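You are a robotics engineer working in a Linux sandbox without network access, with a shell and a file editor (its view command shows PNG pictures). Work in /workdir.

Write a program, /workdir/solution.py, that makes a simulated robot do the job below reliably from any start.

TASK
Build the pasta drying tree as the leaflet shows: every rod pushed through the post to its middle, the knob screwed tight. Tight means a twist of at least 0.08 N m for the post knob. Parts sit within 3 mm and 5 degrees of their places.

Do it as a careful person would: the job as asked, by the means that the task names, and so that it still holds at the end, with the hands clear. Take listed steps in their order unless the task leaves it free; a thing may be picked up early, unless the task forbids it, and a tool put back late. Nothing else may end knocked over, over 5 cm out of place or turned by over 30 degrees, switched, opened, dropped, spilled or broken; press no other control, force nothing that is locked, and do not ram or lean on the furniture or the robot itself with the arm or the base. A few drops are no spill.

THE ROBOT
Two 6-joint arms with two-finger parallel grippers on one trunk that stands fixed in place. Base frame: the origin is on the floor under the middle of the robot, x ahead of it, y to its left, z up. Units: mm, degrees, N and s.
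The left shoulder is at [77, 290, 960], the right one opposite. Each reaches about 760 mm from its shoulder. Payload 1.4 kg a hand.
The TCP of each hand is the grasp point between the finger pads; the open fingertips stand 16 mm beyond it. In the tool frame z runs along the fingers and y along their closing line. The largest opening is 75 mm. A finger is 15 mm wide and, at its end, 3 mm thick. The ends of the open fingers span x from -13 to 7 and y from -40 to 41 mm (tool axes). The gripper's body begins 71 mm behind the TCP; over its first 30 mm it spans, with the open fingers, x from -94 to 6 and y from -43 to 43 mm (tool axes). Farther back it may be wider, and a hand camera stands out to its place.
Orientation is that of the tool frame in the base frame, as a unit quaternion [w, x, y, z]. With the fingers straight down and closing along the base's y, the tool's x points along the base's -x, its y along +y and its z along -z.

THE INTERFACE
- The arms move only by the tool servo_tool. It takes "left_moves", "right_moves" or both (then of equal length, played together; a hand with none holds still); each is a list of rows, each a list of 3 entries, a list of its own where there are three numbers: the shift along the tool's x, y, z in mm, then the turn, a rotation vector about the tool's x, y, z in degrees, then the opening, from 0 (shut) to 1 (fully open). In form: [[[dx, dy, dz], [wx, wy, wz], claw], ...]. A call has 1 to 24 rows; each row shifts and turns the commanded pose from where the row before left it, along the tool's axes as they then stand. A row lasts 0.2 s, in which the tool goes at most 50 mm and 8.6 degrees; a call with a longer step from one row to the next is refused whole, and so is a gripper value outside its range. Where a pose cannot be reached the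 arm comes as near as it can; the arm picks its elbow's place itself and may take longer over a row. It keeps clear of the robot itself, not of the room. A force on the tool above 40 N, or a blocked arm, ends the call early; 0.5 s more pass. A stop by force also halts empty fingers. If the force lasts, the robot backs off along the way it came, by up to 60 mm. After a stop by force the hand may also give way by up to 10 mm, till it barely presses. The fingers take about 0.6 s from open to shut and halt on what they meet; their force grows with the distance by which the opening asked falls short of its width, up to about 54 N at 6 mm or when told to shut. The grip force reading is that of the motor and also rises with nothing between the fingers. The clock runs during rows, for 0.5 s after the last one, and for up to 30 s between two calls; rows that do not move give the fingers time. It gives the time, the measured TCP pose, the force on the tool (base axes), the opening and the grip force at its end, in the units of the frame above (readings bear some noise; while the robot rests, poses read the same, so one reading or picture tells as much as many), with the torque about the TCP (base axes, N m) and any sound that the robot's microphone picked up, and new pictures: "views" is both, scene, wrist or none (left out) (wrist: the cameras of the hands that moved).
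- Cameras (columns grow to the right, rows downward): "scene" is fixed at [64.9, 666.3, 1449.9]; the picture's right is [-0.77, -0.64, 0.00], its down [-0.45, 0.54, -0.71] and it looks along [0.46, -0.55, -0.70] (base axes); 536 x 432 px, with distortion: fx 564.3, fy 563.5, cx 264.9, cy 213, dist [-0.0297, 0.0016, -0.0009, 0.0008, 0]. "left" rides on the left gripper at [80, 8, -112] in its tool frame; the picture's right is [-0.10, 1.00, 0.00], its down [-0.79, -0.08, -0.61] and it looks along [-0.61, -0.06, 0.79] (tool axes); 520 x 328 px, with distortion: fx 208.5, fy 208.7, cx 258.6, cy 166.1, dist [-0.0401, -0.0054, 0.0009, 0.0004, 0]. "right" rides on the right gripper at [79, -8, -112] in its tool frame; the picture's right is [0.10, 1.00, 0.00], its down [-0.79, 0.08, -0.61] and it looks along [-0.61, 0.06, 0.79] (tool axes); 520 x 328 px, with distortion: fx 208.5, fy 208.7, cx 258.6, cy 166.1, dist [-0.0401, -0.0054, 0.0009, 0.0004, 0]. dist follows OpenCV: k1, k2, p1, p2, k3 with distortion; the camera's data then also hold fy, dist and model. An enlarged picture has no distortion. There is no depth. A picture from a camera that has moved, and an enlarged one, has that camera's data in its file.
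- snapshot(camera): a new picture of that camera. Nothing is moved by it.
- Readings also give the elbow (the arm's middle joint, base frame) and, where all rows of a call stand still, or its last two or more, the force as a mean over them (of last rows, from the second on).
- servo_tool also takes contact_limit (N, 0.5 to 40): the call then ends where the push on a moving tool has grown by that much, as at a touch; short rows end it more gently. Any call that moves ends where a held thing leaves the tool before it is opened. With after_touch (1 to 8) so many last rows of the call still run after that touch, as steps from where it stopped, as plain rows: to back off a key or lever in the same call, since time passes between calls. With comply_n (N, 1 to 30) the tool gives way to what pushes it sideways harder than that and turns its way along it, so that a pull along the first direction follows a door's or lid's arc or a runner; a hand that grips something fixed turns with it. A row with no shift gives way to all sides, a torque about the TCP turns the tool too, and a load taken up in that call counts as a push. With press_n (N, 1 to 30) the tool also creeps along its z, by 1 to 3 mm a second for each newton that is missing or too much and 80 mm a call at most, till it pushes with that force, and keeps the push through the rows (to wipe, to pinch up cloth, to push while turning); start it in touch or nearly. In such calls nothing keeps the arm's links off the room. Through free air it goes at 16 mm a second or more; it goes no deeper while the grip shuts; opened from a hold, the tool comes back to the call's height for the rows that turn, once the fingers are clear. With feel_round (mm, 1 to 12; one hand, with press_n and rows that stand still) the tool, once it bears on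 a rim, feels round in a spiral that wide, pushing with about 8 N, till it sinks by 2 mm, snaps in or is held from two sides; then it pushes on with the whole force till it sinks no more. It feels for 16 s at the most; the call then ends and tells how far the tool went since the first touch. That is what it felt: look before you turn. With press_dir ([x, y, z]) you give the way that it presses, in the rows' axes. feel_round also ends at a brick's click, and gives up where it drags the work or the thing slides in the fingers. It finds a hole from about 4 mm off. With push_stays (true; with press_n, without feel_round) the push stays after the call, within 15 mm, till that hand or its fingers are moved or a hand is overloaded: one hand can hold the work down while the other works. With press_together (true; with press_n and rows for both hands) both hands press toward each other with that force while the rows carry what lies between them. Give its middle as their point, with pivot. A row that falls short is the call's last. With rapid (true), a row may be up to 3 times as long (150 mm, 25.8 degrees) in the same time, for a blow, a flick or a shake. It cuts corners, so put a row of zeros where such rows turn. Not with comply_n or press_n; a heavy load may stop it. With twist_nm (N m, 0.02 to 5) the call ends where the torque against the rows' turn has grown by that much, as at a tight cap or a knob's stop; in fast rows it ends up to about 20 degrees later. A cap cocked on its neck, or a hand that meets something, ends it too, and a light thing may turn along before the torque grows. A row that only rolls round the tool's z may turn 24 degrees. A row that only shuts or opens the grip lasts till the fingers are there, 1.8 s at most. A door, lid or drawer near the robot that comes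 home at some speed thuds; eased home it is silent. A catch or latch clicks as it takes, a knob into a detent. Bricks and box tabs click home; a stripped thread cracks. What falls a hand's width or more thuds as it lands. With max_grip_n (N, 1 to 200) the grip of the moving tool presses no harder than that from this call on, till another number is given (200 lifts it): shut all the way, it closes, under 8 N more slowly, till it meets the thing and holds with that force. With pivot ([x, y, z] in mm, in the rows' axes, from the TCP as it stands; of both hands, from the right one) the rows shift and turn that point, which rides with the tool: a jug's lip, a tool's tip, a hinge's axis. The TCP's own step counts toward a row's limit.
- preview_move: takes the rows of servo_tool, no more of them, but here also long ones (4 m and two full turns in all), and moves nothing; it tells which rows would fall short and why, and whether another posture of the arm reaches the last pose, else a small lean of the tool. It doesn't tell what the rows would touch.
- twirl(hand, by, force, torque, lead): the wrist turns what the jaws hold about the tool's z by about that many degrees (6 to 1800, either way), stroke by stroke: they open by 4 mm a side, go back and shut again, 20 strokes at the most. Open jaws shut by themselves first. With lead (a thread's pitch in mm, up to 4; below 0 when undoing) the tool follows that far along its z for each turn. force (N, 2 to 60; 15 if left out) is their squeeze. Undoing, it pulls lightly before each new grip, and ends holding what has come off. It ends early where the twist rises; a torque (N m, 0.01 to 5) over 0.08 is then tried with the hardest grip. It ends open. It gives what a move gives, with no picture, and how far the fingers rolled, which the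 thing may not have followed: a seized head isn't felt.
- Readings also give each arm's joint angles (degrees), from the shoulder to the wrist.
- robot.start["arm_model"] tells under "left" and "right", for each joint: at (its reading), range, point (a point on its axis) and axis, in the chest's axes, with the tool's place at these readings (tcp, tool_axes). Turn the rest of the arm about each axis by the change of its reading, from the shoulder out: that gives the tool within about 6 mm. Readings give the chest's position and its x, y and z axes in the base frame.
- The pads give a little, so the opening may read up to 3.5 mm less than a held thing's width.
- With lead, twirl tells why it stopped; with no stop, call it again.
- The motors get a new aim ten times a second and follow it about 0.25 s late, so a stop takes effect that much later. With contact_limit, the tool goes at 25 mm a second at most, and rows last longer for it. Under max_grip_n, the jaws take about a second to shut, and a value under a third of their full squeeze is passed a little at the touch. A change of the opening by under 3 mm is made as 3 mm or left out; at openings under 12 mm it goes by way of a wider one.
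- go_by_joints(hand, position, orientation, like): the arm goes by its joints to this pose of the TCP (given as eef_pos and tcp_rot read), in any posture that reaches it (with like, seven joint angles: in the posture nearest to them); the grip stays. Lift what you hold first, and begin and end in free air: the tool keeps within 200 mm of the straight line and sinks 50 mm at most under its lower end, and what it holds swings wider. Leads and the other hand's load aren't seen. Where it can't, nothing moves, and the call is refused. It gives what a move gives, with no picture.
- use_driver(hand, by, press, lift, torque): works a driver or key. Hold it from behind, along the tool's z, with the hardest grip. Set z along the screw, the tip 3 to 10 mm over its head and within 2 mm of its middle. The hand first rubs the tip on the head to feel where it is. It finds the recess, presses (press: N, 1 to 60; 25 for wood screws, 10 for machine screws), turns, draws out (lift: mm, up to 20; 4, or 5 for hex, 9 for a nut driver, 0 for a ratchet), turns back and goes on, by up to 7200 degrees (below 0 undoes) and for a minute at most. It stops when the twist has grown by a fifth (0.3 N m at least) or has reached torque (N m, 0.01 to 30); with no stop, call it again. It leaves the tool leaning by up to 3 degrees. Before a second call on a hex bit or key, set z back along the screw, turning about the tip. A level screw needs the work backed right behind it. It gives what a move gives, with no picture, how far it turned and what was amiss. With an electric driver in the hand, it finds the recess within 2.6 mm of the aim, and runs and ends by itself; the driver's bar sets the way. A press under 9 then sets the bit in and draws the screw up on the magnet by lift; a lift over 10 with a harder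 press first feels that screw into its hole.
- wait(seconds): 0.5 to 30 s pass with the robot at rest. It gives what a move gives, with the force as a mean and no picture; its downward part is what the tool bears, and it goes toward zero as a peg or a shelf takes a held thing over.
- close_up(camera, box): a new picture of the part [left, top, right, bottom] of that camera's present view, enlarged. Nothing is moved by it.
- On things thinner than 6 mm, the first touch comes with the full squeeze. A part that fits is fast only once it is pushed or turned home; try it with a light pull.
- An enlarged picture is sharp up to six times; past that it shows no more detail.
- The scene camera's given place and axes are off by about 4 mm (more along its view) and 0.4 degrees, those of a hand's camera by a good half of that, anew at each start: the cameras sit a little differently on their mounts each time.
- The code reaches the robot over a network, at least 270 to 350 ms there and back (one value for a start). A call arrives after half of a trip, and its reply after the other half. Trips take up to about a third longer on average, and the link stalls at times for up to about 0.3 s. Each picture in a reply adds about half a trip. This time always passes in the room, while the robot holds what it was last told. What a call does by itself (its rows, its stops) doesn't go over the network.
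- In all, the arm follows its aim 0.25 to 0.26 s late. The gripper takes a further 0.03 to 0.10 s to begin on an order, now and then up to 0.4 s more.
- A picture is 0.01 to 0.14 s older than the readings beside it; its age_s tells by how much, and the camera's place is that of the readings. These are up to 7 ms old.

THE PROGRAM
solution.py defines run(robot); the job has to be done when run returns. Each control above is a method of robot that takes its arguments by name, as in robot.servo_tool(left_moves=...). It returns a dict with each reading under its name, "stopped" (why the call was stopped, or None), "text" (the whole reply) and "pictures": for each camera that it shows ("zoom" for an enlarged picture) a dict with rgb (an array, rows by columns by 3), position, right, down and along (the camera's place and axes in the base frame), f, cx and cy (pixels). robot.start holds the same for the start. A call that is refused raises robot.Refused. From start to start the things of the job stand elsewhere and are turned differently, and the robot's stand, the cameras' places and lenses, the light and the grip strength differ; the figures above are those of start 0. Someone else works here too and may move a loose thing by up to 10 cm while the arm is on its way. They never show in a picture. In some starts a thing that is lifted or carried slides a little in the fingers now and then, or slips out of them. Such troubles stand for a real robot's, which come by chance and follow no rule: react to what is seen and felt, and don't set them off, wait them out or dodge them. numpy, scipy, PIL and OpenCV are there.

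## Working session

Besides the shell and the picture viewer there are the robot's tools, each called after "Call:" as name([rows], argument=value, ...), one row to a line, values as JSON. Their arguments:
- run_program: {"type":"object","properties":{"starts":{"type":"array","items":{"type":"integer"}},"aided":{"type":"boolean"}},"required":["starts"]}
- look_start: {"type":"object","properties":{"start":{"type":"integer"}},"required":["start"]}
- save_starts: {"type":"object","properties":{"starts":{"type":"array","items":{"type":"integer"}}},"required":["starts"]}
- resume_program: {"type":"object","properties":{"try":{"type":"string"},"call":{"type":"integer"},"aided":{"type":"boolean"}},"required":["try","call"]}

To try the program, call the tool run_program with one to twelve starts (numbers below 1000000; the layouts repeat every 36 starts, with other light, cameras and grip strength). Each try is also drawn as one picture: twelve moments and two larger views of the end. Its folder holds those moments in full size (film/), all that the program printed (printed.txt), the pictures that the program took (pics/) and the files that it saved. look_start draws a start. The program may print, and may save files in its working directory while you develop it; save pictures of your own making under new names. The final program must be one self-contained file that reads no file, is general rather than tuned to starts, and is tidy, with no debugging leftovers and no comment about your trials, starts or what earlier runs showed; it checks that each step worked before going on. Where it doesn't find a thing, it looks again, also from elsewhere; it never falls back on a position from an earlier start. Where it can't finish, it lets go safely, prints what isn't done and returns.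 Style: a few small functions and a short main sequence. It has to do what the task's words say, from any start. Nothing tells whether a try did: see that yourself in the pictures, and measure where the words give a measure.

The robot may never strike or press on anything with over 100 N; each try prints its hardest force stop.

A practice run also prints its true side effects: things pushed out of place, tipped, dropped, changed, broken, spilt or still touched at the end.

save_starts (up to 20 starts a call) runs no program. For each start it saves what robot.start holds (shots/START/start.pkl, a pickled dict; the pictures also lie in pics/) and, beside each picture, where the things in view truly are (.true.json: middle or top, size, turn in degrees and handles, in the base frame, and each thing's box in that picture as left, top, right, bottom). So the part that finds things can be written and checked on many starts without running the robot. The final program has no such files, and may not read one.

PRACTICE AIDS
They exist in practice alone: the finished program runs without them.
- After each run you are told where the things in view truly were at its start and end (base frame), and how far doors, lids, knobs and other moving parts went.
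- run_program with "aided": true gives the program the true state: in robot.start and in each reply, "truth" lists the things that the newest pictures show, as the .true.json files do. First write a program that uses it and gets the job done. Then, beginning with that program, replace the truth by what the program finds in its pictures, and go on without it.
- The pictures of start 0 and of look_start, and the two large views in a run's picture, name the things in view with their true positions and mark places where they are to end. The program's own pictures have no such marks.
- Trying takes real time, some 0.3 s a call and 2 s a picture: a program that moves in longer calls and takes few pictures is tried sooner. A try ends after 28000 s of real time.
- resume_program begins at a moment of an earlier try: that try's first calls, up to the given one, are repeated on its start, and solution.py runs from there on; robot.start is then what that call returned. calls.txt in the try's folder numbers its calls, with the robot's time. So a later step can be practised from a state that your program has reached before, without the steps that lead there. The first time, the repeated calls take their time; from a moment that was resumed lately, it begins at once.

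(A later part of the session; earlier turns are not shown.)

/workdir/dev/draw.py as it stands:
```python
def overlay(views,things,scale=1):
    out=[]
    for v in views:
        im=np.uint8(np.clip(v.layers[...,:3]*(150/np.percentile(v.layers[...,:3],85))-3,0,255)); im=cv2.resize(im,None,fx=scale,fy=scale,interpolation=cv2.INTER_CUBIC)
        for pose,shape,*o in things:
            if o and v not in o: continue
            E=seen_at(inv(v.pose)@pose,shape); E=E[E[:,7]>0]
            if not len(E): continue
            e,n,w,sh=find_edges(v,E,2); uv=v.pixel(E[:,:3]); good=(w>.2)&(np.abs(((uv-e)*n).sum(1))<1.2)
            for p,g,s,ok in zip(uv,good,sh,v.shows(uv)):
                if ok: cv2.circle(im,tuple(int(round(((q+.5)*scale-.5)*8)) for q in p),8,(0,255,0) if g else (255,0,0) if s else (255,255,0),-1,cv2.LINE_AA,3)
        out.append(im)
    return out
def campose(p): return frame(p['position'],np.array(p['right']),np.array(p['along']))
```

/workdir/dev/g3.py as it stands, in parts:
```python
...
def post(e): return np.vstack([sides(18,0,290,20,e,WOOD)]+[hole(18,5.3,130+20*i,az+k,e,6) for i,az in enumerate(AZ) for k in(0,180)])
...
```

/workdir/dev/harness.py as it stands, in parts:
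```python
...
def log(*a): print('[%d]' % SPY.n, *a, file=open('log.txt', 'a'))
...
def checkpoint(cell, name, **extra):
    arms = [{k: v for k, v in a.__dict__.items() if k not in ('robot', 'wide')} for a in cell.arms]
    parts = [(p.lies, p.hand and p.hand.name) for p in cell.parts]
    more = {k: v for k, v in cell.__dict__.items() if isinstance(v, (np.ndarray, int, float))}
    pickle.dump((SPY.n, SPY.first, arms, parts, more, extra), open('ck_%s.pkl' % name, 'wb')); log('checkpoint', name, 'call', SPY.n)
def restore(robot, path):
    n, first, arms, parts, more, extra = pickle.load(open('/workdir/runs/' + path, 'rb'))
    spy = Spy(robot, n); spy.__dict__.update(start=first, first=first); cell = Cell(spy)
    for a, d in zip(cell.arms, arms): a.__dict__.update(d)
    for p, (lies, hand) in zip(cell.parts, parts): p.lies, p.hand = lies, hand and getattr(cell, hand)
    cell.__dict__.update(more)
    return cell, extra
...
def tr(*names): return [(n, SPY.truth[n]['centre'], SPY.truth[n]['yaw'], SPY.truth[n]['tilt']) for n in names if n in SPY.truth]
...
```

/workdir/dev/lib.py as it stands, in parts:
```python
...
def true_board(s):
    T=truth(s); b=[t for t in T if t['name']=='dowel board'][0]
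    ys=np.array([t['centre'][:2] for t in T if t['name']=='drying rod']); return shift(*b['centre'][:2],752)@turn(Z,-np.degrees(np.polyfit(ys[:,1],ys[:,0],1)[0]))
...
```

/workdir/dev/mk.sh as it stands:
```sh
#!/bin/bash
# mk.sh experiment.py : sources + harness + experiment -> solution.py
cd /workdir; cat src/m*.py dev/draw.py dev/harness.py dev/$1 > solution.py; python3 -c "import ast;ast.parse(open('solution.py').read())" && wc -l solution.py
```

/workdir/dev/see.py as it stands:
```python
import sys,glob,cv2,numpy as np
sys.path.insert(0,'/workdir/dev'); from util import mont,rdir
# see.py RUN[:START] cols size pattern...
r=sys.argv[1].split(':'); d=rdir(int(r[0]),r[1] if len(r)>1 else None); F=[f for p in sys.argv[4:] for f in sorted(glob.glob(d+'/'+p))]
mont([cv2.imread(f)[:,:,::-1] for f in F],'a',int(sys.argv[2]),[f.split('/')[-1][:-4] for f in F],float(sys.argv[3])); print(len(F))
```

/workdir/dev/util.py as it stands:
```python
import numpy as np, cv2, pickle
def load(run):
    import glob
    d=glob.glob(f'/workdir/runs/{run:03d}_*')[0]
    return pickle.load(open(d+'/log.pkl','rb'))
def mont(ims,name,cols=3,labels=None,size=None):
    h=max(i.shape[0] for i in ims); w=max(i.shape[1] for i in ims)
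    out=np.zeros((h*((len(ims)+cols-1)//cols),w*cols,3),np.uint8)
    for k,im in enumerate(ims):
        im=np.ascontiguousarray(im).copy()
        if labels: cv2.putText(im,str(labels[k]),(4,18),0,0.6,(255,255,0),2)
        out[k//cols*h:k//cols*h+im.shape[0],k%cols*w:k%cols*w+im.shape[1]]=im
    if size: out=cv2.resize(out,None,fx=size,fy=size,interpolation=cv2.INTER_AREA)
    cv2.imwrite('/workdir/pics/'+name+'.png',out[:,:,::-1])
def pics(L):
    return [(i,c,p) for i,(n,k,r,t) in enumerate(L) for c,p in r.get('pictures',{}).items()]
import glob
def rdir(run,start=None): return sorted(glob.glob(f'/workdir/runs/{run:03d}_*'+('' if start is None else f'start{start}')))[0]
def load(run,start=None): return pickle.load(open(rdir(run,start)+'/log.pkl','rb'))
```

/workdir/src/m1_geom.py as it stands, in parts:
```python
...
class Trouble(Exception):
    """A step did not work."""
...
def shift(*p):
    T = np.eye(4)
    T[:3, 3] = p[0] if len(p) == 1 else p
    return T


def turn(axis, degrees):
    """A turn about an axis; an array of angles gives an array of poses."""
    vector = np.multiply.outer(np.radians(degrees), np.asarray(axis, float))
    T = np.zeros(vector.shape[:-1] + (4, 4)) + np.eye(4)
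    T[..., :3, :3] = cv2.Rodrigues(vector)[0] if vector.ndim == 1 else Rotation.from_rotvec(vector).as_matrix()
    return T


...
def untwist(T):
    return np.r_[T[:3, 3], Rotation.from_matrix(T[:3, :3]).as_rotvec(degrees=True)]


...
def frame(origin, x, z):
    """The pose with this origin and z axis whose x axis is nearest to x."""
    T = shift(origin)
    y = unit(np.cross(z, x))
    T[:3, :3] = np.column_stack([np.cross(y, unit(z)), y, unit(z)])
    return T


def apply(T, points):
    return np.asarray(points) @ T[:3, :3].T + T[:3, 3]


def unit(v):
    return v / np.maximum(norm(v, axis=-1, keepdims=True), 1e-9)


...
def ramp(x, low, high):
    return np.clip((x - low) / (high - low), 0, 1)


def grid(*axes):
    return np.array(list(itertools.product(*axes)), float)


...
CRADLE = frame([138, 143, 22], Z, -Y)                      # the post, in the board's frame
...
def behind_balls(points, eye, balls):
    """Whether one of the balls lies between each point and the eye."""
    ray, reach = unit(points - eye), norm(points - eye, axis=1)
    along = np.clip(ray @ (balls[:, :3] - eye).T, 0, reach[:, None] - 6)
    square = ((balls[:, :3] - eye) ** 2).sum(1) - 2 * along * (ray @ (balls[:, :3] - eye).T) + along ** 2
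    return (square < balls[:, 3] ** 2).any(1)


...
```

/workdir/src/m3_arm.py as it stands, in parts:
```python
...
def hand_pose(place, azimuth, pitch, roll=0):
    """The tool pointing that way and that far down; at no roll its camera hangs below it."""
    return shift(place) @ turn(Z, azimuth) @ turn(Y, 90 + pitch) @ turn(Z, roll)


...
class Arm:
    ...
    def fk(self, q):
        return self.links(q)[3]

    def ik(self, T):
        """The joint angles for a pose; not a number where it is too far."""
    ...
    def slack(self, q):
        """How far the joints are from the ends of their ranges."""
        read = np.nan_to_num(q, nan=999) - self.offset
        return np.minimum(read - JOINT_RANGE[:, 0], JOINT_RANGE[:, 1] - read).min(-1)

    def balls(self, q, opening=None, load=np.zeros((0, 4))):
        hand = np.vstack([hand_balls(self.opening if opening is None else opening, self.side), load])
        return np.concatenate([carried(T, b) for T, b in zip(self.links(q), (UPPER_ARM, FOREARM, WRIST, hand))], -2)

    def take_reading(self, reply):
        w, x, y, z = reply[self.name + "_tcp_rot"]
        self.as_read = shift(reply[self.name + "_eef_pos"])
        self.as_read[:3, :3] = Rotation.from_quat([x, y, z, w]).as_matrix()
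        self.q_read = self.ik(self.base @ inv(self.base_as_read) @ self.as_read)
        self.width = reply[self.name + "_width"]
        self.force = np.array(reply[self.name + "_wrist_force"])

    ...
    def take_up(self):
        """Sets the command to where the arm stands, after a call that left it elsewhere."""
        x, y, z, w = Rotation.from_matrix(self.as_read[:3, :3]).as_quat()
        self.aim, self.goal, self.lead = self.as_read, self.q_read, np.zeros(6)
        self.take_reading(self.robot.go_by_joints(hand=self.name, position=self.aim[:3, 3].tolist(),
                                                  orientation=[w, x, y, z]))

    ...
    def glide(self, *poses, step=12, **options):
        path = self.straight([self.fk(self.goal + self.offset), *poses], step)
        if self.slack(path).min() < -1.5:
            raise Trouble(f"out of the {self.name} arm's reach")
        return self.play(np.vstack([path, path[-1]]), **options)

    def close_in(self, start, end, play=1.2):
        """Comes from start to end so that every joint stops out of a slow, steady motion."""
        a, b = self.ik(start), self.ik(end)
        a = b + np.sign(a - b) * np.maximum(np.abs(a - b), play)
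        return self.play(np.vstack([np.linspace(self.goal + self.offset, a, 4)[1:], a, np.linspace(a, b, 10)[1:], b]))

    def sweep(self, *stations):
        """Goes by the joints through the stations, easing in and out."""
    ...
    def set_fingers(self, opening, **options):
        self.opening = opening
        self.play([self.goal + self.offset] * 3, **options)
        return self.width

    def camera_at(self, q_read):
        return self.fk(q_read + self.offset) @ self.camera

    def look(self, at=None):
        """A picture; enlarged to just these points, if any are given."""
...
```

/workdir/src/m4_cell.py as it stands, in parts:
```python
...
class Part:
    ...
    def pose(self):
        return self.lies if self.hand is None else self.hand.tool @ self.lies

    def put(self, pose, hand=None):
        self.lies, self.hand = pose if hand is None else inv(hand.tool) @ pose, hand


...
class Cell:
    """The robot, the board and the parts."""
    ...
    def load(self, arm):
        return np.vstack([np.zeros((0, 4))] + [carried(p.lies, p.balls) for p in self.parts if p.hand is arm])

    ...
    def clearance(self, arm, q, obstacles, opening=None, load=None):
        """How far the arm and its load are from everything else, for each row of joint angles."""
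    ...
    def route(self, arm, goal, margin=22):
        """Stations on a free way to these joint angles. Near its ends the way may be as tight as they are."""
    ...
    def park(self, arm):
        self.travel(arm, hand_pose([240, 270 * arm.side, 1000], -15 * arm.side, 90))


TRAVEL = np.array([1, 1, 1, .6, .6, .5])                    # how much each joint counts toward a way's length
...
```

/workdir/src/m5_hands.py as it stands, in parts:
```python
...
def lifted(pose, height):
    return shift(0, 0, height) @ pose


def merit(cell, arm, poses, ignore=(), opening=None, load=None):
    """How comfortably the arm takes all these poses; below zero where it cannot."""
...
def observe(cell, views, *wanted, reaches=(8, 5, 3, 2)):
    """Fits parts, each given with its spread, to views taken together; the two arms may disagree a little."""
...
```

```bash
cd /workdir/dev; cat > t17.py <<'EOF'
from lib import *
L=load(13)
a=np.load('../runs/013_start0/ramp.npy')
R=[r for n,k,r,t in L if n=='servo_tool'][1:]
print(R[0]['text'])
print(R[0].keys())
for i in range(0,50):
    r=R[i]; print('%.2f'%a[i,0], np.array(r['left_joint angles']), np.array(r['left_eef_pos']), r['left_tcp_rot'], a[i,1:])
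EOF
python3 t17.py
```

```text
t: 165.3
left_eef_pos: [386.6, 7.5, 850.9]
left_tcp_rot: [0.113, 0.822, 0.506, -0.236]
left_wrist_force: [0.8, -0.7, -1.0]
left_moment: [-0.05, 0.06, -0.03]
left_width: 43.7
left_grip_force: 54.2
left_joint angles: [35.8, 41.0, 0.0, 78.5, 58.8, 59.7, -80.5]
left_elbow: [217.0, 187.3, 1159.0]
right_eef_pos: [240.8, -270.0, 1003.6]
right_tcp_rot: [0.01, -0.127, 0.992, 0.0]
right_wrist_force: [-0.6, 0.2, -0.9]
right_moment: [0.02, 0.0, 0.05]
right_width: 74.9
right_grip_force: 0.1
right_joint angles: [10.4, -10.6, 0.0, 108.6, 80.9, 90.0, -4.2]
right_elbow: [32.1, -304.9, 1219.9]
left joints allow a turn about the tool's z of: [30.0, -200.0]
chest position: [-0.0, -0.1, 960.2]
chest axes: [[1.0, 0.0, 0.0], [0.0, 1.0, 0.0], [0.0, 0.0, 1.0]]
dict_keys(['stopped', 'text', 't', 'left_eef_pos', 'left_tcp_rot', 'left_wrist_force', 'left_moment', 'left_width', 'left_grip_force', 'left_joint angles', 'left_elbow', 'right_eef_pos', 'right_tcp_rot', 'right_wrist_force', 'right_moment', 'right_width', 'right_grip_force', 'right_joint angles', 'right_elbow', "left joints allow a turn about the tool's z of", 'chest position', 'chest axes', 'truth', 'pictures'])
0.00 [ 35.8  41.    0.   78.5  58.8  59.7 -80.5] [386.6   7.5 850.9] [0.113, 0.822, 0.506, -0.236] [-0.17 -0.64 -0.35 -0.03 -0.07 -0.43]
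0.05 [ 35.8  41.    0.   78.5  58.8  59.7 -80.5] [386.5   7.5 850.9] [0.112, 0.822, 0.506, -0.236] [-0.15 -0.72 -0.19  0.14 -0.02 -0.43]
0.10 [ 35.9  41.    0.   78.4  58.8  59.7 -80.4] [386.1   7.  850.9] [0.112, 0.822, 0.507, -0.236] [-0.06 -0.69 -0.25  0.04 -0.   -0.22]
0.15 [ 35.8  41.    0.   78.4  58.8  59.7 -80.4] [386.1   7.1 850.9] [0.112, 0.822, 0.507, -0.236] [-0.07 -0.68 -0.27  0.04 -0.   -0.24]
0.20 [ 35.8  41.    0.   78.4  58.8  59.7 -80.4] [386.2   7.2 851.1] [0.112, 0.822, 0.507, -0.236] [-0.09 -0.67 -0.23  0.1  -0.01 -0.26]
0.25 [ 35.8  41.    0.   78.4  58.8  59.7 -80.4] [386.2   7.2 851. ] [0.112, 0.822, 0.507, -0.236] [-0.09 -0.68 -0.24  0.08 -0.01 -0.26]
0.30 [ 35.9  41.    0.   78.4  58.8  59.7 -80.3] [386.3   6.9 851.5] [0.113, 0.821, 0.507, -0.236] [-0.09 -0.6  -0.28 -0.02 -0.07 -0.16]
0.35 [ 35.9  41.    0.   78.4  58.8  59.7 -80.3] [386.3   6.8 851.5] [0.113, 0.821, 0.507, -0.236] [-0.08 -0.61 -0.26 -0.01 -0.07 -0.15]
0.40 [ 35.9  41.    0.   78.4  58.8  59.7 -80.2] [386.2   6.6 851.7] [0.113, 0.821, 0.507, -0.236] [-0.05 -0.6  -0.23  0.01 -0.07 -0.11]
0.45 [ 35.9  41.    0.   78.4  58.8  59.7 -80.2] [386.1   6.5 851.7] [0.113, 0.821, 0.507, -0.236] [-0.03 -0.59 -0.24 -0.01 -0.07 -0.09]
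0.50 [ 35.9  41.    0.   78.2  59.   59.7 -80.2] [386.2   6.2 852.8] [0.113, 0.821, 0.507, -0.236] [-0.01 -0.57 -0.01  0.23 -0.07 -0.06]
0.55 [ 36.2  41.    0.   78.2  59.   60.1 -80. ] [385.5   5.3 852.8] [0.111, 0.823, 0.506, -0.234] [ 0.26 -0.65  0.19  0.4   0.26 -0.04]
0.60 [ 36.2  41.    0.   78.2  59.   60.1 -80. ] [385.5   5.3 852.9] [0.111, 0.823, 0.506, -0.234] [ 0.26 -0.65  0.2   0.42  0.26 -0.04]
0.65 [ 36.2  40.9   0.   78.   59.1  60.1 -80. ] [385.3   5.3 853.3] [0.111, 0.822, 0.507, -0.234] [ 0.27 -0.57  0.15  0.4   0.25  0.15]
0.70 [ 36.2  40.9   0.   78.   59.1  60.1 -80. ] [385.5   5.3 853.5] [0.112, 0.822, 0.507, -0.233] [ 0.28 -0.44 -0.02  0.19  0.31  0.2 ]
0.75 [ 36.2  40.9   0.   78.   59.1  60.1 -80. ] [385.4   5.2 853.4] [0.111, 0.823, 0.506, -0.234] [ 0.28 -0.61  0.25  0.49  0.26 -0.01]
0.80 [ 36.3  40.9   0.   77.9  59.4  60.1 -79.9] [385.    5.2 853.7] [0.11, 0.822, 0.507, -0.234] [ 0.32 -0.6   0.31  0.61  0.29  0.18]
0.85 [ 36.3  40.9   0.   77.9  59.3  60.1 -79.9] [385.1   5.1 853.8] [0.11, 0.822, 0.507, -0.234] [ 0.33 -0.63  0.38  0.65  0.29  0.18]
0.90 [ 36.4  40.9   0.   77.9  59.3  60.1 -79.7] [384.3   4.2 854. ] [0.11, 0.822, 0.507, -0.235] [ 0.44 -0.62  0.39  0.65  0.2   0.3 ]
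0.95 [ 36.4  40.9   0.   77.9  59.3  60.1 -79.7] [384.3   4.1 854.1] [0.11, 0.822, 0.507, -0.234] [ 0.49 -0.57  0.34  0.58  0.3   0.37]
1.00 [ 36.6  40.9   0.   77.7  59.5  60.3 -79.7] [384.1   3.9 855. ] [0.109, 0.823, 0.506, -0.233] [ 0.59 -0.56  0.57  0.88  0.45  0.29]
1.05 [ 36.6  40.9   0.   77.7  59.6  60.3 -79.7] [384.    3.9 855.2] [0.109, 0.823, 0.506, -0.233] [ 0.6  -0.52  0.56  0.9   0.45  0.29]
1.10 [ 36.6  40.9   0.   77.7  59.6  60.3 -79.7] [384.    3.8 855.2] [0.109, 0.823, 0.506, -0.233] [ 0.61 -0.54  0.58  0.9   0.45  0.31]
1.15 [ 36.6  40.9   0.   77.6  59.6  60.3 -79.7] [383.8   3.9 855.3] [0.109, 0.823, 0.506, -0.233] [ 0.61 -0.48  0.51  0.88  0.45  0.31]
1.20 [ 36.6  40.9   0.   77.6  59.6  60.3 -79.7] [383.8   3.8 855.5] [0.109, 0.823, 0.506, -0.233] [ 0.62 -0.48  0.55  0.92  0.45  0.32]
1.25 [ 36.6  40.8   0.   77.6  59.8  60.3 -79.7] [383.2   4.2 855.9] [0.107, 0.823, 0.506, -0.233] [ 0.66 -0.5   0.69  1.26  0.54  0.3 ]
1.30 [ 36.6  40.8   0.   77.5  59.9  60.3 -79.6] [383.3   3.9 856.3] [0.108, 0.823, 0.507, -0.232] [ 0.71 -0.36  0.56  1.05  0.62  0.51]
1.35 [ 36.7  40.8   0.   77.3  60.   60.3 -79.6] [383.8   3.3 857.1] [0.108, 0.823, 0.507, -0.232] [ 0.74 -0.48  0.96  1.31  0.62  0.54]
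1.40 [ 36.7  40.8   0.   77.3  60.   60.3 -79.6] [383.8   3.2 857.2] [0.109, 0.823, 0.507, -0.232] [ 0.73 -0.38  0.81  1.14  0.58  0.57]
1.45 [ 36.8  40.7   0.   77.3  60.   60.3 -79.4] [383.1   2.1 858. ] [0.109, 0.823, 0.506, -0.233] [ 0.86 -0.39  0.99  1.32  0.46  0.59]
1.50 [ 37.1  40.6   0.   77.3  60.   61.  -79.3] [382.7   2.  858.5] [0.107, 0.825, 0.506, -0.227] [ 1.18 -0.19  0.89  1.24  1.22  0.83]
1.55 [ 37.1  40.6   0.   77.3  60.   61.  -79.3] [382.7   1.9 858.6] [0.107, 0.825, 0.506, -0.227] [ 1.19 -0.19  0.93  1.26  1.22  0.84]
1.60 [ 37.2  40.6   0.   77.2  60.1  61.  -79.2] [382.4   2.  858.8] [0.107, 0.825, 0.506, -0.227] [ 1.21 -0.11  0.83  1.24  1.22  0.85]
1.65 [ 37.2  40.5   0.   76.9  60.4  61.  -79.2] [382.9   1.1 860.9] [0.107, 0.825, 0.506, -0.227] [ 1.26 -0.2   1.48  1.77  1.23  0.92]
1.70 [ 37.2  40.5   0.   76.8  60.4  61.  -79.2] [382.9   1.  861. ] [0.108, 0.825, 0.506, -0.227] [ 1.26 -0.1   1.32  1.6   1.19  0.94]
1.75 [ 37.2  40.5   0.   76.8  60.5  61.  -79.2] [382.6   1.2 861.4] [0.107, 0.825, 0.506, -0.227] [ 1.27 -0.1   1.42  1.81  1.23  0.93]
1.80 [ 37.2  40.5   0.   76.8  60.5  61.  -79.2] [382.5   1.1 861.5] [0.107, 0.825, 0.506, -0.227] [ 1.29 -0.09  1.42  1.81  1.23  0.95]
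1.85 [ 37.2  39.8   0.   76.8  60.3  61.2 -78.7] [384.4   0.3 866.5] [0.113, 0.824, 0.508, -0.223] [1.29 0.59 1.46 1.57 1.42 1.46]
1.90 [ 37.3  39.8   0.   76.8  60.3  61.2 -78.7] [384.2   0.2 866.5] [0.113, 0.824, 0.508, -0.223] [1.32 0.62 1.41 1.53 1.42 1.49]
1.95 [ 37.3  39.7   0.   76.8  60.3  61.2 -78.6] [383.8  -0.3 866.9] [0.113, 0.825, 0.507, -0.224] [1.37 0.59 1.54 1.69 1.33 1.36]
2.00 [ 37.3  39.7   0.   76.7  60.3  61.2 -78.6] [383.9  -0.4 867. ] [0.113, 0.824, 0.507, -0.223] [1.4  0.62 1.52 1.63 1.41 1.47]
2.05 [ 37.4  39.7   0.   76.7  60.4  61.2 -78.5] [383.4  -0.7 867.2] [0.113, 0.825, 0.507, -0.224] [1.44 0.64 1.53 1.69 1.33 1.44]
2.10 [ 37.4  39.7   0.   76.7  60.4  61.2 -78.5] [383.4  -0.7 867.3] [0.113, 0.825, 0.507, -0.224] [1.44 0.64 1.55 1.71 1.33 1.44]
2.15 [ 37.6  39.6   0.   76.7  60.3  61.3 -78.4] [382.7  -1.6 867.6] [0.113, 0.824, 0.508, -0.223] [1.62 0.75 1.44 1.53 1.44 1.84]
2.20 [ 37.7  39.5   0.   76.7  60.4  61.4 -78.4] [382.4  -2.1 868.1] [0.113, 0.826, 0.506, -0.222] [1.75 0.8  1.5  1.61 1.56 1.64]
2.25 [ 37.7  39.5   0.   76.7  60.5  61.4 -78.4] [382.2  -1.7 868.5] [0.112, 0.825, 0.507, -0.222] [1.73 0.82 1.57 1.78 1.59 1.76]
2.30 [ 37.7  39.4   0.   76.7  60.6  61.4 -78.3] [381.8  -1.6 869.4] [0.112, 0.825, 0.507, -0.222] [1.75 0.96 1.54 1.88 1.59 1.79]
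2.35 [ 37.7  39.4   0.   76.6  60.6  61.4 -78.3] [381.9  -1.8 869.4] [0.112, 0.825, 0.507, -0.222] [1.77 0.91 1.62 1.91 1.59 1.8 ]
2.40 [ 38.   39.4   0.   76.6  60.6  61.7 -78.2] [380.9  -2.8 869.9] [0.11, 0.827, 0.506, -0.22] [2.07 0.88 1.84 2.15 1.92 1.86]
2.45 [ 38.   39.4   0.   76.5  60.8  61.7 -78.2] [381.   -2.8 870.2] [0.11, 0.827, 0.506, -0.22] [2.06 0.88 1.92 2.23 1.92 1.85]
```

```bash
cd /workdir; cat > dev/e6.py <<'EOF'
def extra(r): return [l for l in r['text'].split('\n') if not l.startswith(('left_', 'right_', 'chest', 'left j', 'right j'))]
@guarded
def run(robot):
    cell, _ = restore(robot, '011_start0/ck_cross.pkl'); arm = cell.left; lower, cross = cell.lower, cell.cross
    def rel():
        observe(cell, [arm.look()], (lower, (3, 3, 1.5, .3, .3, 2)), (cross, (2, 1, 2, .5, 1, .5)))
        return untwist(inv(lower.pose @ turn(Z, -90)) @ cross.pose)
    def goal(): return arm.fk(arm.goal + arm.offset)
    for off in ([3, 0], [0, 3], [-3, 0], [0, -3], [2.5, 2.5], [-2, 2]):
        for k in range(2):
            r = rel(); log('rel', r)
            want = lower.pose @ turn(Z, -90) @ shift(*off, 27); g = want @ inv(cross.pose) @ goal()
            arm.close_in(lifted(g, 14), g)
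        g = goal()
        arm.glide(lifted(g, -17), step=1.5); log('   down', rel(), arm.force)
        d = (arm.aim[:3, :3].T @ -Z).tolist()
        r = arm.robot.servo_tool(left_moves=[[[0, 0, 0], [0, 0, 0], 0]] * 3, press_n=6, press_dir=d, feel_round=5); arm.take_reading(r)
        log(extra(r), arm.force); log('   felt', rel(), tr('lower foot', 'cross foot'))
        arm.take_up(); log('   taken up', rel(), arm.force)
        arm.glide(lifted(arm.tool, 42), step=3)
EOF
dev/mk.sh e6.py
```

```text
1036 solution.py
```

Call:
resume_program(try="011_start0", call=59, aided=true)

```text
start 0: the program ran to its end; ended at 365 s after 66 calls; force stops 0; side effects: pasta cross is still touched; picture: runs/014_start0/film.png
truly, at the start (base frame, mm): lower foot middle [411.0, 28.0, 764.0], turned 4.0 degrees; cross foot middle [450.0, 241.0, 764.0], turned 10.0 degrees; drilled post middle [622.0, 46.0, 774.0], turned -138.0 degrees; drying rod middle [488.0, 398.0, 765.0], turned -1.0 degrees; drying rod middle [487.0, 358.0, 765.0], turned -1.0 degrees; drying rod middle [487.0, 318.0, 765.0], turned -1.0 degrees; drying rod middle [482.0, -152.0, 765.0], turned -1.0 degrees; drying rod middle [481.0, -192.0, 765.0], turned -1.0 degrees; drying rod middle [481.0, -232.0, 765.0], turned -1.0 degrees; drying rod middle [480.0, -272.0, 765.0], turned -1.0 degrees; drying rod middle [480.0, -312.0, 765.0], turned -1.0 degrees; post knob middle [397.0, -80.0, 771.0], turned 164.0 degrees; dowel board middle [484.0, 43.0, 757.0], turned -91.0 degrees
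truly, at the end (base frame, mm): lower foot middle [410.0, 47.0, 764.0], turned -33.0 degrees; cross foot middle [408.0, 49.0, 801.0], turned -123.0 degrees; drilled post middle [622.0, 46.0, 774.0], turned -138.0 degrees; drying rod middle [488.0, 398.0, 765.0], turned -1.0 degrees; drying rod middle [487.0, 358.0, 765.0], turned -1.0 degrees; drying rod middle [487.0, 318.0, 765.0], turned -1.0 degrees; drying rod middle [482.0, -152.0, 765.0], turned -1.0 degrees; drying rod middle [481.0, -192.0, 765.0], turned -1.0 degrees; drying rod middle [481.0, -232.0, 765.0], turned -1.0 degrees; drying rod middle [480.0, -272.0, 765.0], turned -1.0 degrees; drying rod middle [480.0, -312.0, 765.0], turned -1.0 degrees; post knob middle [397.0, -80.0, 771.0], turned 164.0 degrees; dowel board middle [484.0, 43.0, 757.0], turned -91.0 degrees
```

```bash
cd /workdir; grep -v observe runs/014_start0/log.txt | cut -c1-420
```

```text
[60] rel [-0.52 -2.12 23.61 -0.58 -0.08 -0.15]
[62] rel [ 3.4   0.49 25.61 -0.25  0.19  0.09]
[65]    down [ 4.31 -0.9  11.53  0.46 -0.23 -0.16] [0.5 0.7 1.7]
[66] ['t: 192.5', 'the left tool went since the first touch: [-0.1, 0.1, -5.4]'] [-6.1  0.6  6.5]
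[67]    felt [ 5.28 -0.42  6.19 -0.37 -0.3  -0.18] [('lower foot', [417.0, 43.0, 764.0], -31.0, 0), ('cross foot', [415.0, 39.0, 774.0], -122.0, 4)]
[69]    taken up [ 5.14 -0.6   6.53 -0.33 -0.43 -0.1 ] [-1.7  0.3  0.5]
[71] rel [ 5.8  -3.57 44.99 -1.33  1.74  0.27]
[73] rel [-0.97  3.33 27.31  0.23  0.38  0.3 ]
[76]    down [ 0.56  3.54 12.23  0.07 -0.35 -0.19] [-0.8  0.2  1.2]
[77] ['t: 229.6', 'the left tool went since the first touch: [2.2, -1.0, -0.5]'] [2.3 0.7 7.9]
[78]    felt [ 1.87  5.64 10.99  2.02 -0.86  2.19] [('lower foot', [417.0, 45.0, 764.0], -33.0, 0), ('cross foot', [422.0, 41.0, 775.0], -121.0, 2)]
[80]    taken up [ 2.11  5.73 10.87  2.13 -0.68  2.16] [-0.2  0.2  1.4]
[82] rel [ 2.31  0.92 46.45  0.94 -0.35  1.84]
[84] rel [-0.81  1.71 29.    0.59  0.68 -0.28]
[87]    down [-5.17  1.7  24.07  0.26 -0.05 -0.53] [0.  0.5 6.7]
[88] ['t: 265.7', 'the left tool went since the first touch: [1.8, -1.2, 0.8]'] [-2.   2.8  9.4]
[89]    felt [-5.1   2.77 22.9   0.29 -2.31  0.33] [('lower foot', [417.0, 45.0, 764.0], -33.0, 0), ('cross foot', [423.0, 47.0, 787.0], -122.0, 2)]
[91]    taken up [-5.14  2.73 23.02  0.35 -2.37  0.28] [0.1 0.1 1.1]
[93] rel [-4.45 -0.23 58.29 -0.48 -2.59  0.16]
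[95] rel [ 0.79 -3.99 27.91 -0.21  0.24  0.28]
[98]    down [-0.19 -1.43 10.48  0.43  0.28 -0.59] [ 0.2 -0.5 -0.8]
[99] ['t: 303.0', 'the left tool went since the first touch: [-1.7, 1.7, 0.4]'] [-5.6  0.2  5.8]
[100]    felt [ 0.39 -0.61  0.32  1.85 -0.27 -0.2 ] [('lower foot', [415.0, 47.0, 764.0], -33.0, 0), ('cross foot', [415.0, 47.0, 765.0], -123.0, 2)]
[102]    taken up [-0.32 -0.41  0.44  1.79 -0.42 -0.18] [0.7 0.3 1.6]
[104] rel [-0.07 -3.6  34.76  0.83 -0.5   0.24]
[106] rel [ 0.78  4.78 29.96  0.37  0.29  0.27]
[109]    down [ 3.64  2.27 22.7   0.46  0.97 -0.37] [0.2 0.4 5.7]
[110] ['t: 328.7', 'the left tool went since the first touch: [-0.1, -0.9, -5.1]', 'stopped in row 3 (left hand): it sank and bears again, or is held from two sides; the commanded pose is now the measured one'] [-0.5 -0.4  1.3]
[111]    felt [ 4.79  2.99 20.94  1.13  4.41 -0.18] [('lower foot', [413.0, 48.0, 764.0], -33.0, 0), ('cross foot', [415.0, 42.0, 785.0], -124.0, 5)]
[113]    taken up [ 4.3   3.54 21.35  1.09  4.73 -0.48] [ 0.2  0.6 -1.1]
[115] rel [ 4.31 -0.43 56.73 -0.16  4.69 -0.61]
[117] rel [-2.71  2.75 29.44  0.63  0.49  0.09]
[120]    down [-1.96  3.07 23.9   0.21 -0.47 -0.28] [1.2 0.8 5.8]
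[121] ['t: 357.9', 'the left tool went since the first touch: [-7.2, -1.1, -23.8]', 'stopped in row 3 (left hand): it sank and bears again, or is held from two sides; the commanded pose is now the measured one'] [ 0.1  0.4 -0.2]
[122]    felt [ 0.93 -1.32  0.13 -0.76 -0.51  0.05] [('lower foot', [411.0, 47.0, 764.0], -33.0, 0), ('cross foot', [411.0, 47.0, 764.0], -123.0, 1)]
[124]    taken up [ 0.98 -0.78  0.11 -0.81 -0.44 -0.09] [ 0.4  0.2 -0.5]
```

```bash
cd /workdir; cat > src/m6_fit.py <<'EOF'


# ---------------------------------------------------------------- fitting parts together

def viewpoints(cell, eye, focus, wanted, keep_out=np.zeros((0, 4)), hiding=None):
    """Joint angles at which a hand's camera sees the focus from about one of the wanted directions, best first."""
    options, wanted = [], unit(np.array(wanted, float))
    for _ in range(1500):
        ideal = wanted[cell.random.integers(len(wanted))]
        way, far = unit(ideal + cell.random.normal(0, .3, 3)), cell.random.uniform(125, 260)
        camera = (frame(focus + far * way, cell.random.normal(size=3), -way)
                  @ turn(Y, cell.random.uniform(-28, 28)) @ turn(X, -20))
        q = eye.ik(camera @ inv(eye.camera))
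        if eye.slack(q) > 3:
            cost = 6 * norm(way - ideal) + far / 50 + norm((q - eye.q) * TRAVEL) / 150
            options.append((cost, q, camera[:3, 3]))
    obstacles = np.vstack([cell.obstacles(eye), keep_out])
    other = cell.other(eye)
    hiding = other.balls(other.q) if hiding is None else hiding
    for _, q, place in sorted(options, key=lambda option: option[0]):
        if not behind_balls(focus[None], place, hiding)[0] and cell.clearance(eye, q, obstacles)[0] > 22:
            yield q


def watch(cell, eye, focus, wanted, **more):
    for q in itertools.islice(viewpoints(cell, eye, focus, wanted, **more), 5):
        with contextlib.suppress(Trouble):
            return eye.sweep(*cell.route(eye, q))
    raise Trouble(f"the {eye.name} hand finds no place to look from")


def round_about(point, size):
    return point + size * np.vstack([np.eye(3), -np.eye(3)])
EOF
cat > dev/e7.py <<'EOF'
def goal(arm): return arm.fk(arm.goal + arm.offset)
@guarded
def run(robot):
    cell, _ = restore(robot, '011_start0/ck_cross.pkl'); arm, eye = cell.left, cell.right; lower, cross, post = cell.lower, cell.cross, cell.post
    focus = lower.pose[:3, 3] + 20 * Z
    watch(cell, eye, focus, [turn(Z, a)[:3, :3] @ (lower.pose[:3, 0] + .8 * Z) for a in (45, 135, 225, 315)])
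    log('eye', eye.camera_at(eye.q_read)[:3, 3] - focus)
    home = turn(Z, -90)
    def rel():
        observe(cell, [arm.look(), eye.look(round_about(focus, 70))], (lower, (3, 3, 1.5, .3, .3, 2)), (cross, (2, 1, 2, 1, 2, 1)))
        return untwist(inv(lower.pose @ home) @ cross.pose)
    for k in range(6):
        r = rel(); log('rel', r)
        want = lower.pose @ home @ shift(0, 0, 27); g = want @ inv(cross.pose) @ goal(arm)
        arm.close_in(lifted(g, 14), g); r = rel(); log('rel', r)
        if np.abs(r[:2]).max() > 1: continue
        arm.glide(lifted(g, -31), step=3); r = rel(); log('   down', r, arm.force, tr('lower foot', 'cross foot'))
        if r[2] < 2: break
        arm.glide(lifted(g, 4), step=3)
    arm.glide(lifted(goal(arm), -12), step=2); log('pressed', rel(), arm.force)
    arm.glide(lifted(goal(arm), 10), step=2)
    cross.put(cross.pose); arm.set_fingers(62); arm.glide(arm.tool @ shift(0, 0, -60)); log(rel(), tr('lower foot', 'cross foot'))
    cell.park(eye)
    checkpoint(cell, 'feet')
    opts = []
    for h, lean, around, flip, spin, a in itertools.product((65, 150), (0, 10, 20), range(-70, 71, 10), (0, 180), (0, 180), cell.arms):
        g = turn(Z, around) @ hand_pose([0, 0, h], 180, lean, flip)
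        P = post.pose @ g; Q = lower.pose @ shift(0, 0, 12) @ turn(Z, spin) @ g
        m = min(merit(cell, a, [P, P @ shift(0, 0, -60)], [post], 56), merit(cell, a, [Q, lifted(Q, 50)], [post], 40))
        opts.append((m, h, lean, around, flip, spin, a.name, g))
    opts.sort(key=lambda o: -o[0])
    for o in opts[:15]: log(o[:-1])
EOF
dev/mk.sh e7.py
```

```text
1081 solution.py
```

Call:
resume_program(try="011_start0", call=59, aided=true)

```text
start 0: the program ran to its end; ended at 202 s after 23 calls; force stops 0; side effects: none; picture: runs/015_start0/film.png
truly, at the start (base frame, mm): lower foot middle [411.0, 28.0, 764.0], turned 4.0 degrees; cross foot middle [450.0, 241.0, 764.0], turned 10.0 degrees; drilled post middle [622.0, 46.0, 774.0], turned -138.0 degrees; drying rod middle [488.0, 398.0, 765.0], turned -1.0 degrees; drying rod middle [487.0, 358.0, 765.0], turned -1.0 degrees; drying rod middle [487.0, 318.0, 765.0], turned -1.0 degrees; drying rod middle [482.0, -152.0, 765.0], turned -1.0 degrees; drying rod middle [481.0, -192.0, 765.0], turned -1.0 degrees; drying rod middle [481.0, -232.0, 765.0], turned -1.0 degrees; drying rod middle [480.0, -272.0, 765.0], turned -1.0 degrees; drying rod middle [480.0, -312.0, 765.0], turned -1.0 degrees; post knob middle [397.0, -80.0, 771.0], turned 164.0 degrees; dowel board middle [484.0, 43.0, 757.0], turned -91.0 degrees
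truly, at the end (base frame, mm): lower foot middle [417.0, 43.0, 764.0], turned -30.0 degrees; cross foot middle [417.0, 43.0, 764.0], turned -120.0 degrees; drilled post middle [622.0, 46.0, 774.0], turned -138.0 degrees; drying rod middle [488.0, 398.0, 765.0], turned -1.0 degrees; drying rod middle [487.0, 358.0, 765.0], turned -1.0 degrees; drying rod middle [487.0, 318.0, 765.0], turned -1.0 degrees; drying rod middle [482.0, -152.0, 765.0], turned -1.0 degrees; drying rod middle [481.0, -192.0, 765.0], turned -1.0 degrees; drying rod middle [481.0, -232.0, 765.0], turned -1.0 degrees; drying rod middle [480.0, -272.0, 765.0], turned -1.0 degrees; drying rod middle [480.0, -312.0, 765.0], turned -1.0 degrees; post knob middle [397.0, -80.0, 771.0], turned 164.0 degrees; dowel board middle [484.0, 43.0, 757.0], turned -91.0 degrees; drying tree leaflet middle [810.0, 208.0, 873.0], turned -86.0 degrees
```

```bash
cd /workdir; cat runs/015_start0/log.txt | cut -c1-260; ls runs/015_start0
```

```text
[60] eye [  -5.52 -168.26  130.75]
[62] observe ['lower foot', 'cross foot'] [ 0.64 -0.3  -0.27 -0.09  0.09 -0.23  1.51  0.09 -1.34  0.13  1.11 -0.58 -0.21  5.84 -1.11  0.27  0.16 -0.07] [(71, 0.9), (40, 0.6), (36, 0.63), (41, 0.64)]
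[62] rel [ 0.5  -3.08 22.23 -0.45  1.27 -0.42]
[65] observe ['lower foot', 'cross foot'] [-0.43  2.34 -0.33 -0.05  0.11  0.25  0.53 -0.14 -0.24  0.   -0.03 -0.1  -0.99  3.76 -0.86  0.11  0.26 -0.22] [(65, 0.86), (39, 0.62), (35, 0.66), (44, 0.62)]
[65] rel [ 1.52  0.22 26.12  0.13  0.04 -0.38]
[67] observe ['lower foot', 'cross foot'] [ 0.2  -0.04  0.05 -0.02  0.   -0.07 -0.01  0.    0.01  0.05  0.04 -0.04 -1.03  3.71 -0.87  0.11  0.21 -0.22] [(70, 0.89), (41, 0.62), (35, 0.65), (43, 0.62)]
[67] rel [ 1.48  0.02 26.08  0.19  0.1  -0.34]
[70] observe ['lower foot', 'cross foot'] [-0.26 -0.17 -0.24 -0.07  0.01  0.12  0.21 -0.04 -0.07 -0.29 -0.16  0.04 -0.81  3.79 -0.73  0.12  0.33 -0.26] [(61, 0.81), (40, 0.61), (38, 0.64), (46, 0.66)]
[70] rel [ 0.68 -0.12 28.56 -0.28 -0.23  0.22]
[73] observe ['lower foot', 'cross foot'] [ 0.61  0.01 -0.23  0.03 -0.01  0.02 -0.56 -0.11  0.16  0.29  0.43 -0.29 -0.35  2.33  0.29 -0.07  0.06 -0.21] [(72, 0.69), (37, 0.58), (15, 0.26), (26, 0.55)]
[73]    down [ 0.17 -2.03  1.01 -0.34  0.07 -0.03] [-1.7  0.3  0.9] [('lower foot', [416.0, 43.0, 764.0], -31.0, 0), ('cross foot', [417.0, 43.0, 766.0], -120.0, 1)]
[76] observe ['lower foot', 'cross foot'] [-0.08 -0.01 -0.18  0.08 -0.15  0.41 -0.15  0.09  0.9   0.17  1.08 -0.14 -0.39  1.88  0.57 -0.02  0.08 -0.22] [(80, 0.77), (29, 0.51), (14, 0.25), (24, 0.59)]
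[76] pressed [ 0.13 -1.22 -1.08 -0.25  1.1  -0.24] [-1.5  0.2  7.6]
[81] observe ['lower foot', 'cross foot'] [ 0.3   0.15  0.9   0.04  0.14  0.13 -0.41 -0.21 -1.82  0.4  -0.93  0.52 -0.19  3.33 -1.68  0.16  0.08 -0.38] [(93, 0.91), (72, 0.94), (50, 0.71), (78, 0.82)]
[81] [-0.16 -0.67 -0.34  0.15  0.08  0.11] [('lower foot', [417.0, 43.0, 764.0], -30.0, 0), ('cross foot', [417.0, 43.0, 764.0], -120.0, 0)]
[82] checkpoint feet call 82
[82] (np.float64(-1.3205080756883945), 150, 0, 30, 0, 180, 'left')
[82] (np.float64(-1.9596730381319958), 65, 10, 30, 0, 180, 'left')
[82] (np.float64(-2.053142423342706), 150, 20, 30, 0, 180, 'right')
[82] (np.float64(-7.888145443572284), 150, 0, 40, 0, 180, 'left')
[82] (np.float64(-8.453520045258529), 65, 10, 40, 0, 180, 'left')
[82] (np.float64(-8.453520045258983), 150, 10, 40, 0, 180, 'left')
[82] (np.float64(-8.53619857042736), 150, 20, 40, 0, 180, 'right')
[82] (np.float64(-8.536198570428269), 65, 20, 40, 0, 180, 'left')
[82] (np.float64(-12.818418780869706), 150, 0, 50, 0, 180, 'left')
[82] (np.float64(-13.292824400621612), 150, 10, 50, 0, 180, 'right')
[82] (np.float64(-13.292824400622067), 65, 10, 50, 0, 180, 'left')
[82] (np.float64(-13.292824400622521), 150, 10, 50, 0, 180, 'left')
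[82] (np.float64(-13.362199920597277), 65, 20, 50, 0, 180, 'left')
[82] (np.float64(-13.362199920597504), 150, 20, 50, 0, 180, 'right')
[82] (np.float64(-13.362199920597732), 65, 20, 50, 0, 180, 'right')
calls.txt
ck_feet.pkl
film
film.png
log.pkl
log.txt
o0062_obs.jpg
o0065_obs.jpg
o0067_obs.jpg
o0070_obs.jpg
o0073_obs.jpg
o0076_obs.jpg
o0081_obs.jpg
pics
printed.txt
solution.py
```

```bash
cd /workdir; python3 dev/see.py 15 1 0.9 'o0070*' 'o0073*' 'o0081*'
```

```text
3
```

View /workdir/pics/a.png

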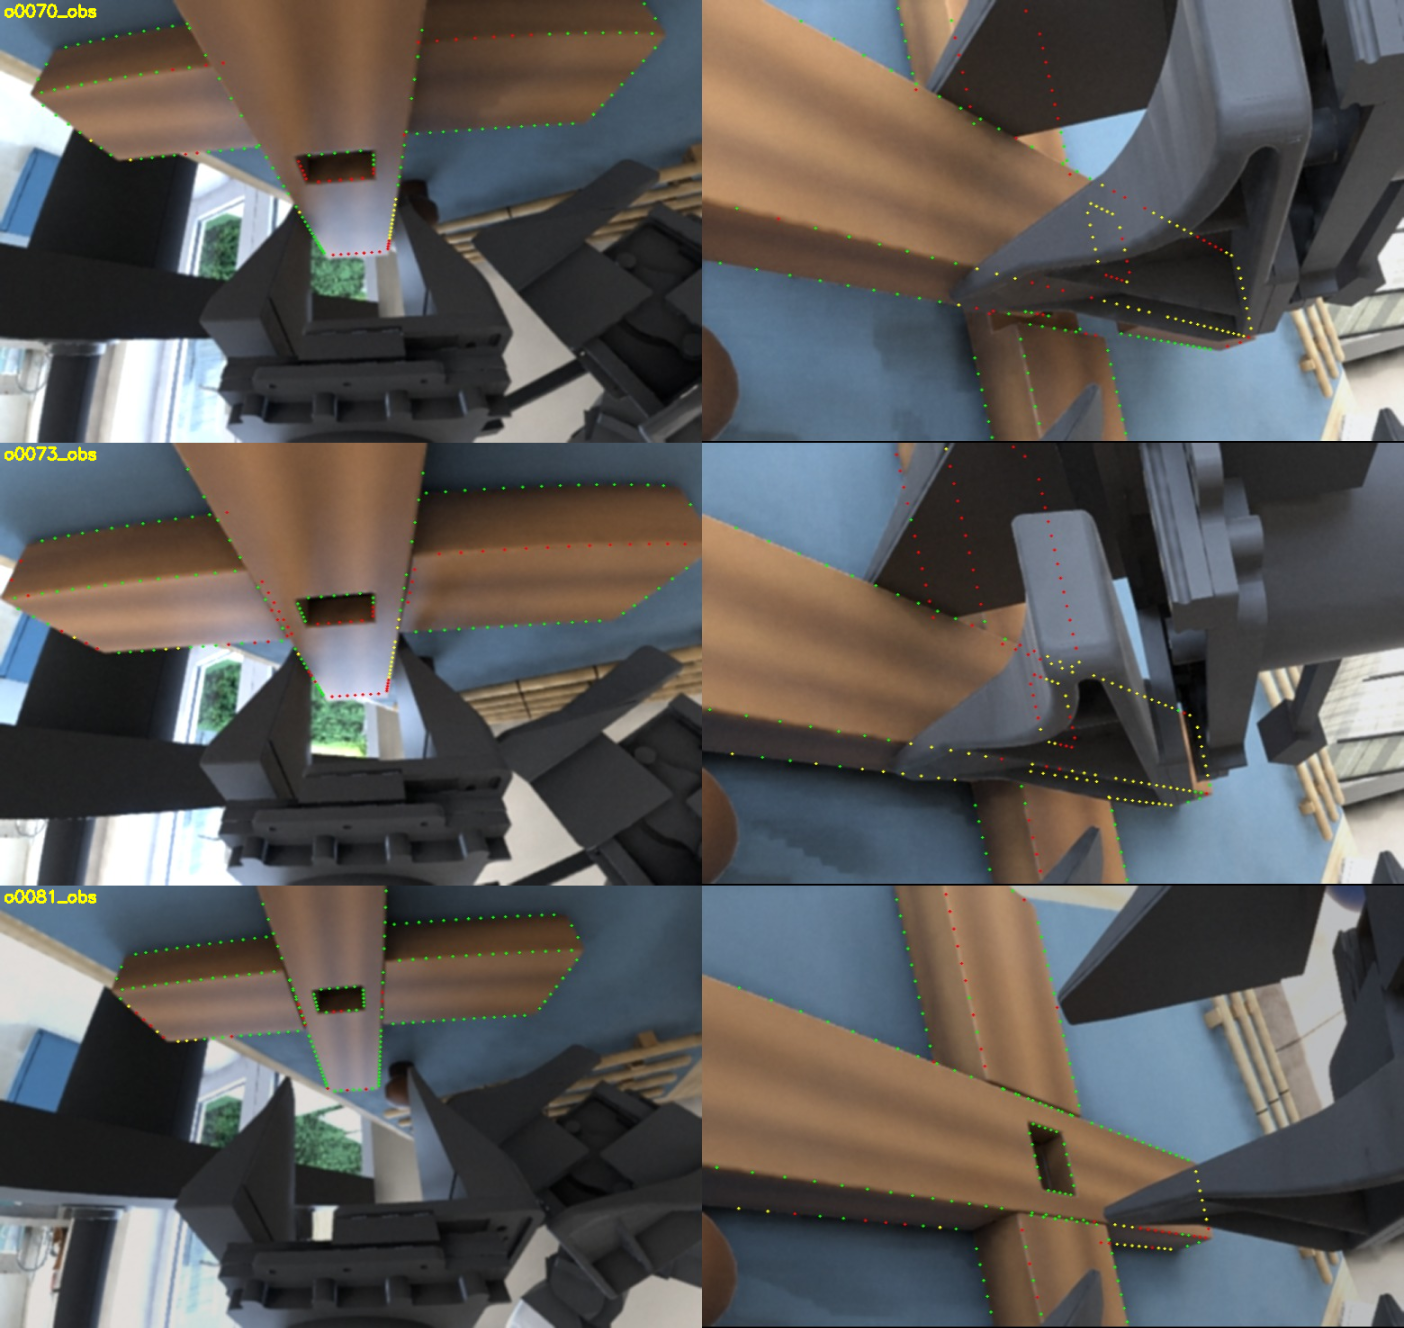

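```bash
cd /workdir/dev; cat > t18.py <<'EOF'
from lib import *
class Rb: start=pickle.load(open('/workdir/shots/0/start.pkl','rb'))
c=Cell(Rb)
B=[true_board(s) for s in range(20)]
print([(s,int(b[0,3]),int(b[1,3])) for s,b in enumerate(B)])
def tipz(T,op): return apply(T,grid((-13,7),(-op/2-3,op/2+3),(16,)))[:,2].min()-752
for s,b in enumerate(B):
    c.board=b; P=b@CRADLE; best={}
    for h,lean,around,flip,depth in itertools.product((50,70,90,135,160,200,240,270),range(-40,41,10),range(-40,41,5),(0,180),(6,10)):
        if (lean if flip==0 else -lean)>20: continue
        g=turn(Z,around)@hand_pose([0,0,h],180,lean,flip)@shift(0,0,-depth); T=P@g
        if tipz(T,48)<1.5: continue
        for a in c.arms:
            q=a.ik(T); sl=a.slack(q)
            if sl>0:
                k=(a.name,h); best[k]=max(best.get(k,(0,)),(round(float(sl)),lean,around,flip,depth))
    top=sorted(best.items(),key=lambda kv:-kv[1][0])
    print(s,b[:2,3].round(),[(k[0][0],k[1],v) for k,v in top[:4]],len(top))
EOF
python3 t18.py
```

```text
[(0, 484, 43), (1, 334, 14), (2, 434, 11), (3, 521, 73), (4, 484, -18), (5, 432, -9), (6, 389, 11), (7, 373, -114), (8, 486, -23), (9, 430, -14), (10, 372, 40), (11, 432, -24), (12, 380, -12), (13, 474, -13), (14, 379, 28), (15, 529, 14), (16, 326, -81), (17, 437, -53), (18, 478, 6), (19, 328, -30)]
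0 [484.  43.] [('l', 90, (49, 0, 35, 0, 10)), ('r', 240, (49, 20, 30, 180, 10)), ('r', 270, (49, 10, 30, 180, 10)), ('l', 70, (48, 0, 35, 0, 10))] 14
1 [334.  14.] [('r', 70, (67, 40, 20, 180, 10)), ('r', 135, (67, 10, 30, 180, 10)), ('r', 50, (66, 40, 25, 180, 10)), ('r', 90, (66, 30, 20, 180, 10))] 16
2 [434.  11.] [('l', 200, (57, -40, 25, 0, 10)), ('l', 90, (56, 0, 35, 0, 10)), ('l', 160, (56, -20, 30, 0, 10)), ('r', 200, (56, 0, 35, 180, 10))] 16
3 [521.  73.] [('l', 70, (43, 0, 35, 0, 10)), ('l', 50, (42, 0, 35, 0, 10)), ('l', 90, (41, -20, 30, 0, 10)), ('l', 135, (37, -20, 30, 0, 10))] 10
4 [484. -18.] [('l', 70, (48, -20, 30, 0, 10)), ('r', 160, (48, 40, 25, 180, 10)), ('r', 240, (48, 0, 35, 180, 10)), ('l', 90, (47, -40, 25, 0, 10))] 14
5 [432.  -9.] [('l', 70, (56, 0, 35, 0, 10)), ('l', 90, (56, 0, 35, 0, 10)), ('r', 90, (56, 40, 25, 180, 10)), ('l', 135, (55, -20, 30, 0, 10))] 16
6 [389.  11.] [('r', 70, (61, 40, 25, 180, 10)), ('r', 90, (61, 40, 20, 180, 10)), ('l', 135, (61, 0, 35, 0, 10)), ('l', 160, (61, -10, 30, 0, 10))] 16
7 [ 373. -114.] [('r', 50, (63, 0, 35, 180, 10)), ('l', 50, (62, -10, 30, 0, 10)), ('l', 70, (62, -20, 25, 0, 10)), ('r', 70, (62, 0, 30, 180, 10))] 15
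8 [486. -23.] [('l', 70, (48, -20, 30, 0, 10)), ('l', 90, (48, -40, 25, 0, 10)), ('r', 240, (48, 0, 35, 180, 10)), ('l', 50, (47, -20, 30, 0, 10))] 14
9 [430. -14.] [('r', 90, (57, 40, 25, 180, 10)), ('r', 200, (57, 0, 30, 180, 10)), ('r', 70, (56, 40, 25, 180, 10)), ('r', 160, (56, 10, 30, 180, 10))] 16
10 [372.  40.] [('l', 160, (63, 0, 35, 0, 10)), ('l', 200, (63, -10, 30, 0, 10)), ('r', 200, (63, 0, 35, 180, 10)), ('l', 270, (63, -40, 25, 0, 10))] 16
11 [432. -24.] [('l', 70, (57, 0, 35, 0, 10)), ('r', 70, (57, 40, 25, 180, 10)), ('l', 160, (56, -40, 25, 0, 10)), ('l', 50, (55, 0, 35, 0, 10))] 16
12 [380. -12.] [('r', 50, (62, 40, 25, 180, 10)), ('r', 70, (62, 40, 20, 180, 10)), ('r', 160, (62, 0, 35, 180, 10)), ('l', 200, (62, -40, 20, 0, 10))] 16
13 [474. -13.] [('r', 135, (51, 40, 25, 180, 10)), ('l', 90, (50, -20, 30, 0, 10)), ('r', 160, (50, 20, 30, 180, 10)), ('r', 200, (50, 10, 30, 180, 10))] 15
14 [379.  28.] [('r', 90, (62, 40, 25, 180, 10)), ('l', 135, (62, 0, 35, 0, 10)), ('r', 160, (62, 10, 30, 180, 10)), ('r', 200, (62, 0, 35, 180, 10))] 16
15 [529.  14.] [('l', 50, (40, -20, 30, 0, 10)), ('r', 270, (38, 20, 30, 180, 10)), ('l', 70, (35, -20, 30, 0, 10)), ('l', 90, (31, -40, 25, 0, 10))] 9
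16 [326. -81.] [('l', 90, (68, -10, 30, 0, 10)), ('l', 70, (67, -10, 25, 0, 10)), ('l', 135, (67, -20, 30, 0, 10)), ('l', 160, (67, -40, 25, 0, 10))] 16
17 [437. -53.] [('r', 50, (56, 40, 25, 180, 10)), ('l', 135, (56, -40, 25, 0, 10)), ('r', 90, (55, 20, 30, 180, 10)), ('r', 160, (55, 0, 35, 180, 10))] 15
18 [478.   6.] [('l', 50, (51, 0, 35, 0, 10)), ('l', 135, (51, -40, 25, 0, 10)), ('l', 70, (50, -10, 30, 0, 10)), ('l', 90, (49, -20, 30, 0, 10))] 15
19 [328. -30.] [('l', 135, (67, -10, 30, 0, 10)), ('l', 160, (67, -20, 25, 0, 10)), ('l', 200, (67, -30, 25, 0, 10)), ('r', 50, (66, 30, 15, 180, 10))] 16
```

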